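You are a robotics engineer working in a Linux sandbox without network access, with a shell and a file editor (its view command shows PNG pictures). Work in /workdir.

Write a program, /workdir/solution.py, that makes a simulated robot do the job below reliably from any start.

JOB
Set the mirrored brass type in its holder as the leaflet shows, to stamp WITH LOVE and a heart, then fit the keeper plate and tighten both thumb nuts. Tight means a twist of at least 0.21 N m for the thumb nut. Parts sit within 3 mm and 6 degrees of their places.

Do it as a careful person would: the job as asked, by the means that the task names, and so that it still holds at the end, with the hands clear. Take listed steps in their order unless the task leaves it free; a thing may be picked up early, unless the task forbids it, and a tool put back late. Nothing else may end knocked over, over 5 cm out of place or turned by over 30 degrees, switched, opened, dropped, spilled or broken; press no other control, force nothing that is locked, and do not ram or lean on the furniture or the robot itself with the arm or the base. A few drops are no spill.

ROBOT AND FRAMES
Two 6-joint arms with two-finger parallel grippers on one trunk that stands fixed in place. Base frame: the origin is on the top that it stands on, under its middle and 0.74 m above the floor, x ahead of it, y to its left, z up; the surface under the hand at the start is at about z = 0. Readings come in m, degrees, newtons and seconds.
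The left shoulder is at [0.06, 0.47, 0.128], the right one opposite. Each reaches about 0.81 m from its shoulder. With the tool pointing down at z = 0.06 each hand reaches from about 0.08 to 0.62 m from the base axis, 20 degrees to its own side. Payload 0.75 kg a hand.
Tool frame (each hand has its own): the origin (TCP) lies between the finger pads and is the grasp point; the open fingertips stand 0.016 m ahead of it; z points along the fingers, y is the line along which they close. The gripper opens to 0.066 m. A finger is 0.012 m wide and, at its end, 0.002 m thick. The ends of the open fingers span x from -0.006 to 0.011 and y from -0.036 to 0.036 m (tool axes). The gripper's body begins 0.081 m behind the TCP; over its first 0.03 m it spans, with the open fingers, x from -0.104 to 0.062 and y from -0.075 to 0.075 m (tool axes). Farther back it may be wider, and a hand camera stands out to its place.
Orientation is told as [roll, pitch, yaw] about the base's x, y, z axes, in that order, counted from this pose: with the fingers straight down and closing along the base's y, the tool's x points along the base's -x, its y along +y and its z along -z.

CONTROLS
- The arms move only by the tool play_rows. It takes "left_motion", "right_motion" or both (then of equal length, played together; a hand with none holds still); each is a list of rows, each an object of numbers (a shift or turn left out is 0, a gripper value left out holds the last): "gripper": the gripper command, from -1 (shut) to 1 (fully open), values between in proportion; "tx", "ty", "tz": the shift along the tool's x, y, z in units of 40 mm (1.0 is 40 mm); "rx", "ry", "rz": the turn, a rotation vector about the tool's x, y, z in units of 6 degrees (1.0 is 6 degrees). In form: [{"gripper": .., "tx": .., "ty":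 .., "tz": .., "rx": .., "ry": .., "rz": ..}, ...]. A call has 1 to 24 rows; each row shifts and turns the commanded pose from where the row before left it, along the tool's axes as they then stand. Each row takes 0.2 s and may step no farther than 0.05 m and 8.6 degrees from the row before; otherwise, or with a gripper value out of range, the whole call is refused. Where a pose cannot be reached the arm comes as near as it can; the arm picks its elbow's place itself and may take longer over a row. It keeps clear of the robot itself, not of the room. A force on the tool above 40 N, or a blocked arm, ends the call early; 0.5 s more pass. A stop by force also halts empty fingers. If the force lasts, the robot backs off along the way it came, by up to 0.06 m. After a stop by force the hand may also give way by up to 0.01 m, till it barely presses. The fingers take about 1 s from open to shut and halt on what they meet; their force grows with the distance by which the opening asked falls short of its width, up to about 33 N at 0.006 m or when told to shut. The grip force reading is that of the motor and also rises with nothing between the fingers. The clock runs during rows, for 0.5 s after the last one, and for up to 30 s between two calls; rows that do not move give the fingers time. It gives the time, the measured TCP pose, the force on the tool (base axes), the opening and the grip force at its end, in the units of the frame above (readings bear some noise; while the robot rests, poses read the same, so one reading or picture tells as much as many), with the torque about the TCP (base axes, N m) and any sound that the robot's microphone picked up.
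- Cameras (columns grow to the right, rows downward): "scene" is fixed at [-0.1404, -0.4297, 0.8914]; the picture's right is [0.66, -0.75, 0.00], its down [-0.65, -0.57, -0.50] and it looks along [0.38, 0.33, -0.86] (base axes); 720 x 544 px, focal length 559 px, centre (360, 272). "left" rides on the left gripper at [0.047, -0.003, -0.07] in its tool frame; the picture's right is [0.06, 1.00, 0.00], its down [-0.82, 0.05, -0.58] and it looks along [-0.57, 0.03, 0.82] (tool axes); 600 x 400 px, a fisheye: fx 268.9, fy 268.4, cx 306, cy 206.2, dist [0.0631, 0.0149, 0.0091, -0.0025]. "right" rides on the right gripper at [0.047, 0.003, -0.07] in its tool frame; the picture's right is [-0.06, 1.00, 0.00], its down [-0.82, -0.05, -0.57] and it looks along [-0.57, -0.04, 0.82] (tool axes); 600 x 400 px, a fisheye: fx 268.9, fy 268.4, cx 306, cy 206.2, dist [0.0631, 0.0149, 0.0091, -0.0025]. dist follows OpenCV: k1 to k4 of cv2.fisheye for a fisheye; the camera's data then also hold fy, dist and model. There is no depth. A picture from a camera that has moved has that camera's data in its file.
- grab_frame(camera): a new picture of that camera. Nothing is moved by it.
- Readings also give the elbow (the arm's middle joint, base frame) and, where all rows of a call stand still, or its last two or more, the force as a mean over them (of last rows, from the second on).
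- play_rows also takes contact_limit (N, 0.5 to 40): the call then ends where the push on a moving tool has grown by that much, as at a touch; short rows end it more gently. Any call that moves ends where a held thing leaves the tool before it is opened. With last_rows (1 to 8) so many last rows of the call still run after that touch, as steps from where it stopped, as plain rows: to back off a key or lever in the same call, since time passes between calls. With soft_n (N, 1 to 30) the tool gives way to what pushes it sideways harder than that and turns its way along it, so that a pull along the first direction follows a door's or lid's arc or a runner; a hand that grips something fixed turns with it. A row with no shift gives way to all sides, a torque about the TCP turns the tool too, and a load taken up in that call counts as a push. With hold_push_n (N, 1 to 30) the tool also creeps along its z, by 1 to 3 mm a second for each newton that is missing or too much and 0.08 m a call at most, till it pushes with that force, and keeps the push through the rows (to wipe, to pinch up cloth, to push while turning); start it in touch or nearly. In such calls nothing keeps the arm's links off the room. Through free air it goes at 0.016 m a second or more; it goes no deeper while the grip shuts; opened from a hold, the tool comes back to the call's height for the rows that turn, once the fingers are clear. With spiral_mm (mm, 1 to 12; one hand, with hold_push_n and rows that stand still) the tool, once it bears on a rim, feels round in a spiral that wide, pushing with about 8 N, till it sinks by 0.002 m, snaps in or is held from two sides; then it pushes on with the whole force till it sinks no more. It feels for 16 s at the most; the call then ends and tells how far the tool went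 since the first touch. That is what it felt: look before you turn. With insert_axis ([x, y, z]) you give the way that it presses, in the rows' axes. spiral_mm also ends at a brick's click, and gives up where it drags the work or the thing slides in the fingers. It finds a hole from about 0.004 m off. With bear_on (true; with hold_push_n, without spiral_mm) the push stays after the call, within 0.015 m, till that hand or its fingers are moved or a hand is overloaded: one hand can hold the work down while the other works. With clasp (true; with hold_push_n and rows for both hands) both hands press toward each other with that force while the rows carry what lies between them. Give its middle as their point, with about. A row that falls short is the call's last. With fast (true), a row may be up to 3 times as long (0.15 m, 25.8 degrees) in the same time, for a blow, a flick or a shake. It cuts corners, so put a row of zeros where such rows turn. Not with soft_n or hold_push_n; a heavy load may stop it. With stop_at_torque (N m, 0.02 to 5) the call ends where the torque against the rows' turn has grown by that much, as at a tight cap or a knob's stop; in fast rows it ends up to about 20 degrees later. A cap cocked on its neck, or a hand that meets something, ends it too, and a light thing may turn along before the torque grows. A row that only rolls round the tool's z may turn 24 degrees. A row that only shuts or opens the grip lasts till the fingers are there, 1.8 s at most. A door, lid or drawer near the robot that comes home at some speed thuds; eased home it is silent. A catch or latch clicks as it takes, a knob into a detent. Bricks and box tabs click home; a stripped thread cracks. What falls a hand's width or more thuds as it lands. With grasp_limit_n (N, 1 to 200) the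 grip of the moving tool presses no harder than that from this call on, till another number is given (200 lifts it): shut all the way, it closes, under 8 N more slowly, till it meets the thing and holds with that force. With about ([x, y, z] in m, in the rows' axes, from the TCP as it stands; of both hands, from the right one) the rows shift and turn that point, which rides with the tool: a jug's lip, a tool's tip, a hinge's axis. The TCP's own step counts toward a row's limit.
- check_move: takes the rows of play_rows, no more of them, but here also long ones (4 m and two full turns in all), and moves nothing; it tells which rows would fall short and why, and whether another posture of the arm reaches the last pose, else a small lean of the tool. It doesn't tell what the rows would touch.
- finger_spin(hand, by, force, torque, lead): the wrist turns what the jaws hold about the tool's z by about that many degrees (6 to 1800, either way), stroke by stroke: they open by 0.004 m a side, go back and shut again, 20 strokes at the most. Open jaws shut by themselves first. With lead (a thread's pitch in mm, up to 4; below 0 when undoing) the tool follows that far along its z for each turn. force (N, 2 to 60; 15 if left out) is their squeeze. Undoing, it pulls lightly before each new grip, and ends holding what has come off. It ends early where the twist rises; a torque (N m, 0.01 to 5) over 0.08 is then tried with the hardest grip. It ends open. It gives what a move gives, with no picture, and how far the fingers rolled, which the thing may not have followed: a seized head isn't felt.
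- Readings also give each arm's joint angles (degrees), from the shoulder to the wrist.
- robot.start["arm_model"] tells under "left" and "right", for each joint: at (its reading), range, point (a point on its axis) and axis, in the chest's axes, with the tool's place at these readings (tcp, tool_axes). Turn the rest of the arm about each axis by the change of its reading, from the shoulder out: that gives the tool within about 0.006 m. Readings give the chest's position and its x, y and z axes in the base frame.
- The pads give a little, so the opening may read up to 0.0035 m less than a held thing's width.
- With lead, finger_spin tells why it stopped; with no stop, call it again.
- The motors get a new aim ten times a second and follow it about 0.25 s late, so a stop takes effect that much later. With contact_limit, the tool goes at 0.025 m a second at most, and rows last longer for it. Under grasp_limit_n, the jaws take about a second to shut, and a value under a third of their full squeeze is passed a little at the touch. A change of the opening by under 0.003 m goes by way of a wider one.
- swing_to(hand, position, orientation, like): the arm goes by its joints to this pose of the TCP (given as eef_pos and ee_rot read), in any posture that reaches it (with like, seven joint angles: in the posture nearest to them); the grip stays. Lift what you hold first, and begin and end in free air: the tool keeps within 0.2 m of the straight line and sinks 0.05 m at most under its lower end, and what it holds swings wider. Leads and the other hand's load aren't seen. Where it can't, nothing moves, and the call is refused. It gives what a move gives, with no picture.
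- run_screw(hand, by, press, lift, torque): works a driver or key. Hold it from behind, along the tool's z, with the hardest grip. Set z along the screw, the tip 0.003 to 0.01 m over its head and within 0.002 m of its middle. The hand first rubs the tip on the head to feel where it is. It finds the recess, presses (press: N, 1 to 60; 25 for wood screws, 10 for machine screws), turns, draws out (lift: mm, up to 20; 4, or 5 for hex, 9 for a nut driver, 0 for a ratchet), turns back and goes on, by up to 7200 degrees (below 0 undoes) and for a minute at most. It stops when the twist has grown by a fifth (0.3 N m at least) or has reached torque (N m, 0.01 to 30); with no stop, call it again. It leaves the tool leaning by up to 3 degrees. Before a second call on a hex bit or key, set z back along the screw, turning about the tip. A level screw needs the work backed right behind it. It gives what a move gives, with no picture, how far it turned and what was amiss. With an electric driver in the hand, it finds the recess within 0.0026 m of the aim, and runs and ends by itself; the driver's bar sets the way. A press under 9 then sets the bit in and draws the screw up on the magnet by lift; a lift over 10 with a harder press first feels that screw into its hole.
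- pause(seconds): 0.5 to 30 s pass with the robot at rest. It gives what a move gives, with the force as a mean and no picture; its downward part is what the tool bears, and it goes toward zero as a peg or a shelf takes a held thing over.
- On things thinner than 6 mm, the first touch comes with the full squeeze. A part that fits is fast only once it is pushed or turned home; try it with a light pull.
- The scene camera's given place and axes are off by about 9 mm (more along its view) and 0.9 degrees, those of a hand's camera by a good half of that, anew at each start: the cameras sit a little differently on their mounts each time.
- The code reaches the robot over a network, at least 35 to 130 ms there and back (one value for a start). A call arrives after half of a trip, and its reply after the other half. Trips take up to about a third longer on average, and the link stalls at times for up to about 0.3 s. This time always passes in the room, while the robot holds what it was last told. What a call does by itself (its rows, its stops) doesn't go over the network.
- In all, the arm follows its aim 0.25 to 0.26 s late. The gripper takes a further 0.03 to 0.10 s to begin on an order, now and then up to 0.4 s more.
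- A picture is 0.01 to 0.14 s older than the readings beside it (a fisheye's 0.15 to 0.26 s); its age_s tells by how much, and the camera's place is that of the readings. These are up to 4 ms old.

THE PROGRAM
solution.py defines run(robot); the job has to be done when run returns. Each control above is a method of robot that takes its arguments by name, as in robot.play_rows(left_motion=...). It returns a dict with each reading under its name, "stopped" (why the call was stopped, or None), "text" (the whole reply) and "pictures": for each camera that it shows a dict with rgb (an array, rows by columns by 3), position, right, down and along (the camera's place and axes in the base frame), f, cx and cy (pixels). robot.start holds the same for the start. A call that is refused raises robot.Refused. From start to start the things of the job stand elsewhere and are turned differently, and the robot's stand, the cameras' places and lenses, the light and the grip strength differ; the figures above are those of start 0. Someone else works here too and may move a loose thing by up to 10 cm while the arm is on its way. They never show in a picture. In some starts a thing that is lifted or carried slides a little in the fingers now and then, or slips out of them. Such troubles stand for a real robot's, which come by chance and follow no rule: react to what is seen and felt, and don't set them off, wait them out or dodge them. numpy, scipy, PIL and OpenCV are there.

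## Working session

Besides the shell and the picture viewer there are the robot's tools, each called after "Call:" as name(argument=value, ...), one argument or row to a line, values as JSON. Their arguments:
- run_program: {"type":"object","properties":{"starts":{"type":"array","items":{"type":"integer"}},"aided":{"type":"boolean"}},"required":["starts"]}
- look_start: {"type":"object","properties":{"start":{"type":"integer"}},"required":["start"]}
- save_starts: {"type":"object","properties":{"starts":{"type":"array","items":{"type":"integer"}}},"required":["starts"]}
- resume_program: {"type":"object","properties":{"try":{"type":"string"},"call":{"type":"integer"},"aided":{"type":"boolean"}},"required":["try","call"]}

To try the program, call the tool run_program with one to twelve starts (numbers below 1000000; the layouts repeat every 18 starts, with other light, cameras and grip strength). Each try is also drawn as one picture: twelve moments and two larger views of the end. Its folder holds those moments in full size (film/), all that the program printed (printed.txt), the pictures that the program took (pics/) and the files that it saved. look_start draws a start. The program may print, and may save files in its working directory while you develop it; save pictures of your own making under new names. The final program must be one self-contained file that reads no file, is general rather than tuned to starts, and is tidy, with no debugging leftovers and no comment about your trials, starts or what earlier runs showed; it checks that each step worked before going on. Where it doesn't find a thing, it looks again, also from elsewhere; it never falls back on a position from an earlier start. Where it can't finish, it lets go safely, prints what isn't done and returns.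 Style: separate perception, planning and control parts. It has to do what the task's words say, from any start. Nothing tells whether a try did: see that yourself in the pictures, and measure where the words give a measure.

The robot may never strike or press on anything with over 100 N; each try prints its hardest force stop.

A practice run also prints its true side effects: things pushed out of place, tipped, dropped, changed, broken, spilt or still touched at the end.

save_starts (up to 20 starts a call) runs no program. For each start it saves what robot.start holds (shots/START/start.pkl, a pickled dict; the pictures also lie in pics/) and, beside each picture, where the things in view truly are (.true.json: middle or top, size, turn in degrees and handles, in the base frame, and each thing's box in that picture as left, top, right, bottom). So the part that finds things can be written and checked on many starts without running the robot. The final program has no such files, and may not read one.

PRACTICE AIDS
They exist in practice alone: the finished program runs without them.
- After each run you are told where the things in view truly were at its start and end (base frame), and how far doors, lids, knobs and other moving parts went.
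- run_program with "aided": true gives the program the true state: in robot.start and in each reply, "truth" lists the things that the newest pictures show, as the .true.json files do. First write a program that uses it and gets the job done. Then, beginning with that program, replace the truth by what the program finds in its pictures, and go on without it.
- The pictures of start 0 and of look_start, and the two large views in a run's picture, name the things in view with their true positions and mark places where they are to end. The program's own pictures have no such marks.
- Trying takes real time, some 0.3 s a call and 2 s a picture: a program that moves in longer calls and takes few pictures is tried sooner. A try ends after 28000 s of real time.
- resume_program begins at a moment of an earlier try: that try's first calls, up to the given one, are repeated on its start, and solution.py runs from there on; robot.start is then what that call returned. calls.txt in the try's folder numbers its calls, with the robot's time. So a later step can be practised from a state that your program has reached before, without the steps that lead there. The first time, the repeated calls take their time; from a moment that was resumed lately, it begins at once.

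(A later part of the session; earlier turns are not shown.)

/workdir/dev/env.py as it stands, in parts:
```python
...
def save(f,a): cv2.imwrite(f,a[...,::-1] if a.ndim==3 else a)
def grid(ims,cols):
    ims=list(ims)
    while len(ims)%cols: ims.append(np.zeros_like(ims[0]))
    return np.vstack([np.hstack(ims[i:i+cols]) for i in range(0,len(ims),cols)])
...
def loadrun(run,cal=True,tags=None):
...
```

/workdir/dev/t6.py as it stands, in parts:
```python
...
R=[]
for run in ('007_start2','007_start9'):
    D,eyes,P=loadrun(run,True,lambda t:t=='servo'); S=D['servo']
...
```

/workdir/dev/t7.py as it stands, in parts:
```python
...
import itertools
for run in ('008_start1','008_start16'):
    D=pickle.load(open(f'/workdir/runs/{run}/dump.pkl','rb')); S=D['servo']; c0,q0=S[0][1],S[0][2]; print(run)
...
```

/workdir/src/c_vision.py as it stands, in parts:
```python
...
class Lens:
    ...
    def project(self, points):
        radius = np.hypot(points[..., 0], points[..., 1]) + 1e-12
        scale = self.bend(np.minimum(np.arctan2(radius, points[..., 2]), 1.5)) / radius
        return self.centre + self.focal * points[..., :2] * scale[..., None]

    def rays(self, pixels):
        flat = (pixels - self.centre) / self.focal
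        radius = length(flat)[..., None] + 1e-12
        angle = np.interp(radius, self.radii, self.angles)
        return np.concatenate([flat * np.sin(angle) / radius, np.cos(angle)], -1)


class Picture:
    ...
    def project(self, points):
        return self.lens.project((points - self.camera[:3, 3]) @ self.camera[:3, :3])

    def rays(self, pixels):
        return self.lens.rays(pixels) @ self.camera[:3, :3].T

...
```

View /tmp/a.png

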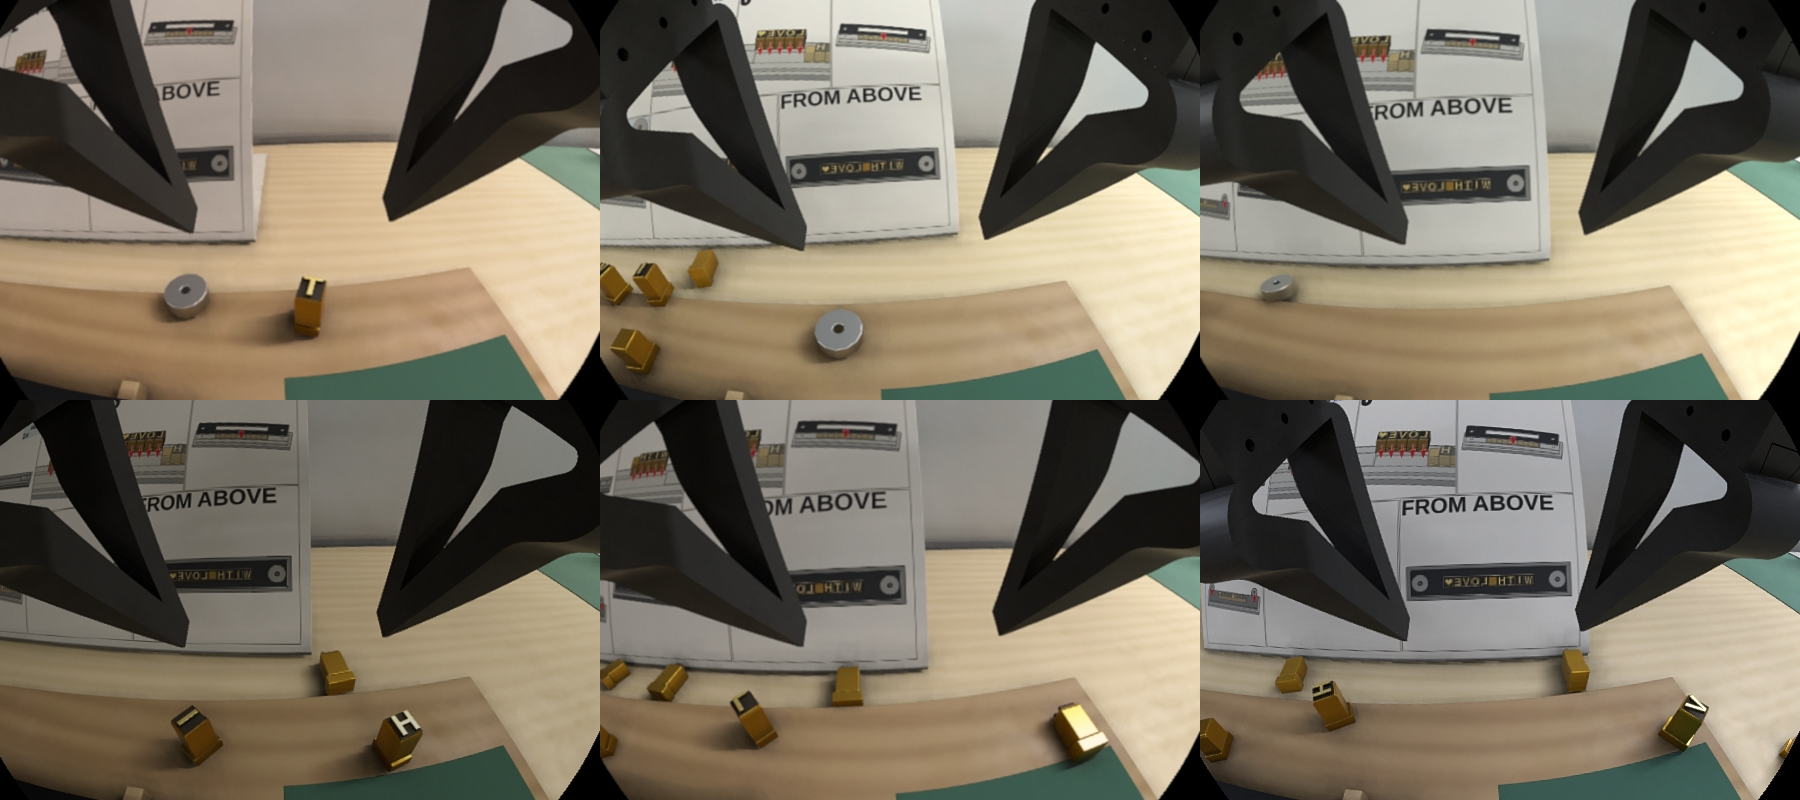

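```bash
cd /workdir/dev; cat > t8.py <<'E'
from env import *
ims=[]
for run,k,c in (('008_start16',0,[(208,165),(369,162),(371,194),(207,201)]),('007_start9',0,[(187,157),(338,148),(341,178),(186,188)])):
    D,eyes,P=loadrun(run,True,lambda t:t=='leaf'); p=P[k]
    r=p.lens.rays(np.array([599,399.])-np.array(c,float)); r=r[:,:2]/r[:,2:]
    Hm=cv2.getPerspectiveTransform(np.float32([(-135,-28),(135,-28),(135,28),(-135,28)]),np.float32(r))
    g=np.stack(np.meshgrid(np.arange(-150,150,1/6),np.arange(-36,36,1/6)),-1); q=cv2.perspectiveTransform(g,Hm)
    uv=p.lens.project(np.dstack([q,np.ones(q.shape[:2])])).astype(np.float32); a=cv2.remap(p.rgb,uv,None,cv2.INTER_LANCZOS4); ims.append(a)
    g=a.astype(float); row=g[216-30:216+30].mean(0); y=row[:,0]-row[:,2]; lum=row.mean(1)
    xs=np.arange(-150,150,1/6); d=np.gradient(cv2.GaussianBlur(lum[None],(0,0),2)[0])
    print([(round(xs[i],1),round(d[i],1)) for i in range(1,len(d)-1) if abs(d[i])>.7 and abs(d[i])>=max(abs(d[i-1]),abs(d[i+1]))].__repr__().replace('np.float64',''))
save('/tmp/a.png',grid(ims,1))
E
python3 t8.py
```

```text
[((-148.8), (1.8)), ((-145.8), (2.1)), ((-137.8), (-3.5)), ((-134.5), (0.7)), ((-131.0), (-3.3)), ((-128.3), (4.9)), ((-119.2), (-2.2)), ((-114.8), (-0.7)), ((-112.7), (2.9)), ((-104.0), (-5.0)), ((-80.8), (3.0)), ((-79.0), (-3.1)), ((-76.8), (4.0)), ((-71.2), (0.8)), ((-67.8), (-2.4)), ((-61.7), (2.1)), ((-56.8), (2.2)), ((-52.0), (-2.9)), ((-48.7), (3.1)), ((-45.8), (-1.5)), ((-42.3), (1.8)), ((-40.0), (-4.5)), ((-37.8), (2.9)), ((-35.0), (1.0)), ((-31.8), (-2.2)), ((-27.3), (3.7)), ((-24.2), (-3.6)), ((-20.0), (0.8)), ((-13.5), (6.6)), ((-11.0), (-10.6)), ((-8.7), (4.3)), ((4.0), (-3.1)), ((5.5), (-2.9)), ((8.0), (11.9)), ((10.2), (-10.7)), ((12.3), (1.4)), ((16.0), (7.1)), ((18.3), (-9.8)),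 ((20.7), (1.8)), ((23.0), (0.7)), ((26.0), (3.9)), ((29.2), (-3.5)), ((33.3), (0.9)), ((36.5), (-1.8)), ((41.2), (6.7)), ((44.2), (-6.6)), ((47.8), (2.2)), ((49.7), (-1.3)), ((51.8), (4.7)), ((54.2), (-2.1)), ((56.5), (1.7)), ((58.5), (-2.0)), ((60.5), (2.2)), ((62.5), (-2.5)), ((66.2), (-1.6)), ((95.0), (3.8)), ((106.5), (-2.7)), ((109.0), (0.8)), ((111.0), (-0.9)), ((113.7), (2.8)), ((124.3), (-3.6)), ((128.0), (3.5)), ((131.3), (-0.7)), ((137.0), (3.9)), ((148.8), (-2.1))]
[((-138.8), (2.7)), ((-129.7), (-2.3)), ((-126.0), (2.7)), ((-116.7), (-2.2)), ((-109.3), (2.1)), ((-100.0), (-3.0)), ((-76.3), (1.2)), ((-71.3), (2.6)), ((-60.5), (-2.6)), ((-55.8), (1.4)), ((-50.3), (3.7)), ((-47.3), (-4.9)), ((-42.0), (1.8)), ((-37.0), (0.8)), ((-34.0), (-2.4)), ((-30.7), (1.9)), ((-25.7), (-1.8)), ((-22.2), (2.1)), ((-16.0), (-1.6)), ((-8.0), (2.9)), ((-4.5), (-3.3)), ((-1.3), (2.6)), ((10.5), (-2.7)), ((13.3), (3.1)), ((17.5), (-2.8)), ((21.0), (3.6)), ((24.7), (-3.1)), ((31.2), (4.2)), ((34.3), (-3.5)), ((40.8), (-1.1)), ((45.5), (3.5)), ((49.2), (-4.4)), ((52.5), (1.0)), ((56.7), (2.5)), ((63.3), (-0.9)), ((68.8), (-2.1)), ((96.0), (3.8)), ((106.8), (-2.3)), ((114.2), (2.9)), ((122.5), (-3.5)), ((126.5), (2.4)), ((130.5), (-1.1)), ((133.8), (4.4)), ((144.5), (-1.9)), ((148.5), (1.6))]
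```

View /tmp/a.png

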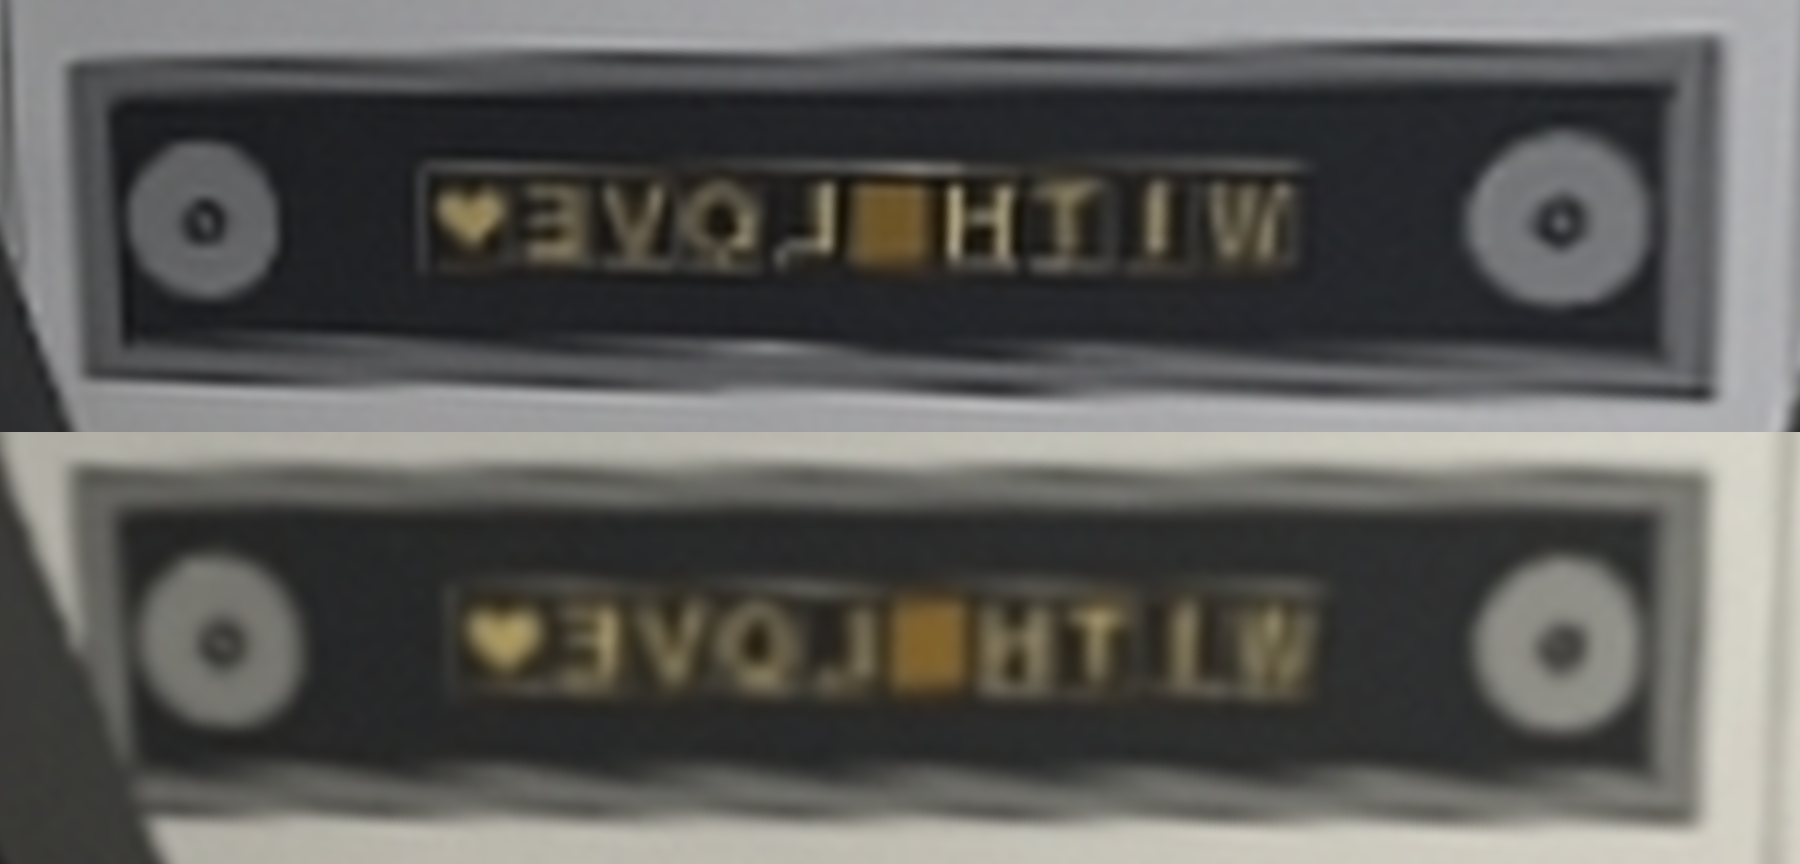

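```bash
cd /workdir; ls -la src dev; wc -l src/*.py; ls runs | tail -30
```

```text
dev:
total 560
drwxr-xr-x 2 agent agent   4096 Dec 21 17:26 .
drwxr-xr-x 9 agent agent   4096 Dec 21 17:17 ..
-rw-r--r-- 1 agent agent   4402 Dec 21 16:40 ba0.py
-rw-r--r-- 1 agent agent   1632 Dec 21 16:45 ba1.py
-rw-r--r-- 1 agent agent   1009 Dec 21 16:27 base0.py
-rw-r--r-- 1 agent agent   3929 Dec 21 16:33 base1.py
-rwxr-xr-x 1 agent agent    278 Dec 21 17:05 build.sh
-rw-r--r-- 1 agent agent   2308 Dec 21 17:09 env.py
-rw-r--r-- 1 agent agent   1666 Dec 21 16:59 fing.pkl
-rw-r--r-- 1 agent agent   1000 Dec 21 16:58 fing0.py
-rw-r--r-- 1 agent agent   2815 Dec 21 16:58 fing1.py
-rw-r--r-- 1 agent agent   3414 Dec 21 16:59 fit0.py
-rw-r--r-- 1 agent agent   1708 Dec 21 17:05 hooks.py
-rw-r--r-- 1 agent agent   2776 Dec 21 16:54 kin1.py
-rw-r--r-- 1 agent agent   3481 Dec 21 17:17 m_collect.py
-rw-r--r-- 1 agent agent    603 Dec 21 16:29 mont.py
-rw-r--r-- 1 agent agent 463494 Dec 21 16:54 poses.pkl
-rw-r--r-- 1 agent agent    768 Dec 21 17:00 t1.py
-rw-r--r-- 1 agent agent    646 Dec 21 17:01 t2.py
-rw-r--r-- 1 agent agent    591 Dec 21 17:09 t3.py
-rw-r--r-- 1 agent agent   1727 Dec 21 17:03 t4.py
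-rw-r--r-- 1 agent agent    506 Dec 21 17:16 t5.py
-rw-r--r-- 1 agent agent   1100 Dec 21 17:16 t6.py
-rw-r--r-- 1 agent agent    543 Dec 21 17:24 t7.py
-rw-r--r-- 1 agent agent   1027 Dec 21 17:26 t8.py
-rw-r--r-- 1 agent agent   1526 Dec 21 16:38 vis0.py

src:
total 56
drwxr-xr-x 2 agent agent  4096 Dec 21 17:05 .
drwxr-xr-x 9 agent agent  4096 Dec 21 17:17 ..
-rw-r--r-- 1 agent agent  6113 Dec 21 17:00 a_geometry.py
-rw-r--r-- 1 agent agent  5017 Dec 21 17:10 b_models.py
-rw-r--r-- 1 agent agent 10867 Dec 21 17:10 c_vision.py
-rw-r--r-- 1 agent agent  7272 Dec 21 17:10 d_calibrate.py
-rw-r--r-- 1 agent agent  5801 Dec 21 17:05 m_control.py
-rw-r--r-- 1 agent agent  1192 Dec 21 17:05 p_job.py
  175 src/a_geometry.py
   94 src/b_models.py
  227 src/c_vision.py
  146 src/d_calibrate.py
  134 src/m_control.py
   31 src/p_job.py
  807 total
002_start3
003_start0
004_start0
004_start1
004_start2
004_start3
005_start10
005_start11
005_start3
005_start5
005_start6
005_start7
005_start8
005_start9
006_start1
006_start15
006_start2
006_start4
006_start6
006_start9
007_start2
007_start9
008_start1
008_start15
008_start16
008_start6
```

```bash
cd /workdir; cat src/a_geometry.py src/b_models.py
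```

```text
"""Set mirrored brass type in its holder, fit the keeper plate and tighten both thumb nuts.

The file has five parts: geometry, the models of the things, perception, planning and control;
the job itself follows at the end. Lengths are in metres, angles in radians, poses are 4x4
matrices. The world frame has the table top at z = 0 and lies close to the robot's base frame.
"""
import itertools
import math

import cv2
import numpy as np

MM = 1e-3
DEG = math.pi / 180
UP = np.array([0.0, 0.0, 1.0])


# ======================================================================================
# Geometry
# ======================================================================================

def rot_x(angle):
    c, s = math.cos(angle), math.sin(angle)
    return np.array([[1, 0, 0], [0, c, -s], [0, s, c]])


def rot_y(angle):
    c, s = math.cos(angle), math.sin(angle)
    return np.array([[c, 0, s], [0, 1, 0], [-s, 0, c]])


def rot_z(angle):
    c, s = math.cos(angle), math.sin(angle)
    return np.array([[c, -s, 0], [s, c, 0], [0, 0, 1]])


def rotation(vector):
    return cv2.Rodrigues(np.asarray(vector, float))[0]


def rotation_vector(matrix):
    return cv2.Rodrigues(np.ascontiguousarray(matrix[:3, :3]))[0].ravel()


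def pose(matrix=None, place=(0, 0, 0)):
    result = np.eye(4)
    if matrix is not None:
        result[:3, :3] = matrix
    result[:3, 3] = place
    return result


def shift(x, y, z):
    return pose(None, (x, y, z))


def inverse(frame):
    return pose(frame[:3, :3].T, -frame[:3, :3].T @ frame[:3, 3])


def apply(frame, points):
    return np.asarray(points) @ frame[:3, :3].T + frame[:3, 3]


def step_pose(step):
    """The pose that a small step (shift, rotation vector) stands for."""
    return pose(rotation(step[3:6]), step[:3])


def step_between(first, second):
    """The step, in the axes of the first pose, that leads to the second."""
    change = inverse(first) @ second
    return np.concatenate([change[:3, 3], rotation_vector(change)])


def blend(first, second, share):
    return first @ step_pose(step_between(first, second) * share)


def adjoint(frame):
    """Matrix that carries a small step from the axes of a frame to those of its parent."""
    matrix, (x, y, z) = frame[:3, :3], frame[:3, 3]
    result = np.zeros((6, 6))
    result[:3, :3] = result[3:, 3:] = matrix
    result[:3, 3:] = np.array([[0, -z, y], [z, 0, -x], [-y, x, 0]]) @ matrix
    return result


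def cross(a, b):
    return a[..., [1, 2, 0]] * b[..., [2, 0, 1]] - a[..., [2, 0, 1]] * b[..., [1, 2, 0]]


def length(vectors):
    return np.sqrt((np.asarray(vectors) ** 2).sum(-1))


def unit(vectors):
    return vectors / (length(vectors)[..., None] + 1e-12)


def wrap(angle):
    return (angle + math.pi) % (2 * math.pi) - math.pi


def heading(vector):
    return math.atan2(vector[1], vector[0])


def tilt_of(vector):
    """Angle between a unit vector and the vertical."""
    return math.acos(np.clip(vector[2], -1, 1))


def stiffness(*spreads):
    """Information matrix of independent values with these standard deviations."""
    return np.diag(1 / np.concatenate([np.atleast_1d(s) for s in spreads]) ** 2)


TOOL_DOWN = np.diag([-1.0, 1.0, -1.0])


def tool_pose(place, yaw=0.0, pitch=0.0, roll=0.0):
    """A tool pose from the angles in which the robot tells orientations."""
    return pose(rot_z(yaw) @ rot_y(pitch) @ rot_x(roll) @ TOOL_DOWN, place)


class Linkage:
    """The six-joint arm as its motors see it: waist, shoulder, elbow and a spherical wrist."""

    def __init__(self, start, hand):
        model = start["arm_model"][hand]
        chest = pose(np.array(start["chest axes"]).T, start["chest position"])
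        points, tcp = apply(chest, model["point"]), apply(chest, model["tcp"])
        self.shoulder = points[1]
        self.links = length(np.diff([points[1], points[3], points[5], tcp], axis=0))
        self.limits = np.array(model["range"])[[0, 1, 3, 4, 5, 6]] * DEG
        self.limits[1] += 11.2 * DEG  # the upper arm is cranked by this angle
        self.limits[2] = 14 * DEG, 160 * DEG
        self.limits[4, 0] = 18 * DEG  # keeps the wrist out of its singular posture

    def chain(self, joints):
        """Tool pose, and a point and the direction of each joint's axis."""
        waist = rot_z(joints[0])
        elbow = self.shoulder + self.links[0] * (waist @ rot_y(joints[1]))[:, 2]
        forearm = waist @ rot_y(joints[1] + joints[2]) @ rot_z(joints[3])
        wrist = elbow + self.links[1] * forearm[:, 2]
        tool = forearm @ rot_y(joints[4]) @ rot_z(joints[5])
        points = np.array([self.shoulder, self.shoulder, elbow, wrist, wrist, wrist])
        axes = np.array([UP, waist[:, 1], waist[:, 1], forearm[:, 2], forearm[:, 1], tool[:, 2]])
        return pose(tool, wrist + self.links[2] * tool[:, 2]), points, axes

    def forward(self, joints):
        return self.chain(joints)[0]

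    def jacobian(self, joints):
        """Step of the tool, in its own axes, for a turn of each joint."""
        tool, points, axes = self.chain(joints)
        return np.hstack([cross(axes, tool[:3, 3] - points) @ tool[:3, :3], axes @ tool[:3, :3]]).T

    def solve(self, tool):
        """Joint angles for a tool pose; beyond the reach the arm is given as stretched."""
        upper, fore, hand = self.links
        offset = tool[:3, 3] - hand * tool[:3, 2] - self.shoulder
        waist = heading(offset)
        cosine = (offset @ offset - upper ** 2 - fore ** 2) / (2 * upper * fore)
        elbow = math.acos(min(1.0, max(-1.0, cosine)))
        lift = (math.atan2(math.hypot(offset[0], offset[1]), offset[2])
                - math.atan2(fore * math.sin(elbow), upper + fore * math.cos(elbow)))
        wrist = (rot_z(waist) @ rot_y(lift + elbow)).T @ tool[:3, :3]
        return np.array([waist, lift, elbow, heading(wrist[:, 2]), tilt_of(wrist[:, 2]),
                         math.atan2(wrist[2, 1], -wrist[2, 0])])

    def margin(self, joints):
        """Angle that is left to the nearest joint limit."""
        return float(np.minimum(joints - self.limits[:, 0], self.limits[:, 1] - joints).min())


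# ======================================================================================
# Models of the things
# ======================================================================================

def box(half_x, half_y, bottom, top, x=0.0, y=0.0):
    """Lower and upper corner of a box whose measures are given in millimetres."""
    return np.array([[x - half_x, y - half_y, bottom], [x + half_x, y + half_y, top]]) * MM


def frame_boxes(half_x, half_y, inner_x, inner_y, bottom, top):
    """Four boxes round a rectangular opening."""
    sides = [box((half_x - inner_x) / 2, half_y, bottom, top, x=s * (half_x + inner_x) / 2)
             for s in (-1, 1)]
    ends = [box(inner_x, (half_y - inner_y) / 2, bottom, top, y=s * (half_y + inner_y) / 2)
            for s in (-1, 1)]
    return sides + ends


def warmth(colours):
    """High on wood and brass, low on steel and on the black keeper."""
    return (colours[..., 0] - colours[..., 2]) / (colours.sum(-1) + 30)


def redness(colours):
    """High on wood, low on the green mats."""
    return (colours[..., 0] - colours[..., 1]) / (colours.sum(-1) + 30)


class Shape:
    """A thing made of boxes, with points along its edges.

    The cue is a measure of colour that rises where a ray leaves the thing's outline. Shiny
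    sides mirror the table, so only the edges of upper faces serve for a fine fit.
    """

    def __init__(self, boxes, spacing, cue=None):
        self.boxes, self.cue = np.array(boxes), cue
        points, tangents, upper = [], [], []
        for corners in self.boxes:
            for axis, first, second in itertools.product(range(3), (0, 1), (0, 1)):
                size = corners[1, axis] - corners[0, axis]
                count = round(size / spacing)
                share = np.empty((count, 3))
                share[:, axis] = (np.arange(count) + 0.5) / max(count, 1)
                share[:, (axis + 1) % 3], share[:, (axis + 2) % 3] = first, second
                points.append(corners[0] + share * (corners[1] - corners[0]))
                tangents.append(np.tile(np.eye(3)[axis], (count, 1)))
                upper.append(share[:, 2] == 1)
        self.points, self.tangents = np.vstack(points), np.vstack(tangents)
        self.upper = np.concatenate(upper)

    def cast(self, origin, rays):
        """Distance at which each ray meets the thing (inf if never) and the axis of that face."""
        spans = (self.boxes - origin) / (rays[:, None, None] + 1e-12)
        entries = np.minimum(spans[:, :, 0], spans[:, :, 1])
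        enter, leave = entries.max(-1), np.maximum(spans[:, :, 0], spans[:, :, 1]).min(-1)
        enter = np.where((enter < leave) & (enter > 0), enter, np.inf)
        index, first = np.arange(len(rays)), enter.argmin(1)
        return enter[index, first], entries[index, first].argmax(-1)

    def outline(self, picture, where, upper_only):
        """The edges to be seen: points, pixels, outward normals and which are on the outline."""
        view = inverse(picture.camera) @ where
        eye = inverse(view)[:3, 3]
        pixels = picture.lens.project(apply(view, self.points))
        along = picture.lens.project(apply(view, self.points + 1e-4 * self.tangents)) - pixels
        keep = np.flatnonzero(picture.shows(pixels) & (length(along) > 0.02) & (self.upper | (not upper_only)))
        offsets = self.points[keep] - eye
        keep = keep[self.cast(eye, unit(offsets))[0] > length(offsets) - 2e-4]
        pixels, normals = pixels[keep], unit(along[keep])[:, ::-1] * [-1, 1]
        (far_a, face_a), (far_b, face_b) = (
            self.cast(eye, picture.lens.rays(pixels + s * normals) @ view[:3, :3]) for s in (1, -1))
        hit_a, hit_b = np.isfinite(far_a), np.isfinite(far_b)
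        normals[hit_a & ~hit_b] *= -1
        jump = np.abs(np.where(hit_a, far_a, 0) - np.where(hit_b, far_b, 0)) > 4 * MM
        edge = (hit_a ^ hit_b) | (hit_a & hit_b & ((face_a != face_b) | jump))
        return self.points[keep][edge], pixels[edge], normals[edge], (hit_a ^ hit_b)[edge]


# The board, the keeper and the holder have their length along y and their underside at z = 0.
BOARD = box(120, 310, 0, 8)
MATS = Shape([box(82.5, 67.5, 8.29, 8.3, x=-22.5, y=s * 232.5) for s in (-1, 1)], 8 * MM, redness)
KEEPER = Shape(frame_boxes(21, 128, 9, 73, 0, 5), 8 * MM, warmth)
KEEPER_REST = shift(20 * MM, 0, 20 * MM)  # where the keeper lies on the board
HOLDER = Shape([box(27.7, 134.8, 0, 13.3)] + frame_boxes(22, 128.1, 11.8, 73.4, 13.3, 21.7), 8 * MM, warmth)
SLOT_FLOOR, RAIL_TOP, STUD_TOP, STUD_OFFSET = 14 * MM, 22 * MM, 38 * MM, 112 * MM

# Straight edges of a finger in the tool frame; y counts outward from the finger's tip.
FINGER_EDGES = np.array([[(-21.8, 5.6, -40), (-1.4, 0, 16)], [(-1.4, 0, 16), (8.4, 0, 16)],
                         [(8.4, 1.9, 16), (15.6, 17.5, -20)]]) * MM
FINGER_COVER = np.array([(-37, 9, -80), (-2.4, -1, 17), (9.5, -1, 17), (9.5, 3, 17), (18, 19, -18),
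                         (21, 21, -27), (21, 45, -31), (14, 70, -65)]) * MM
```

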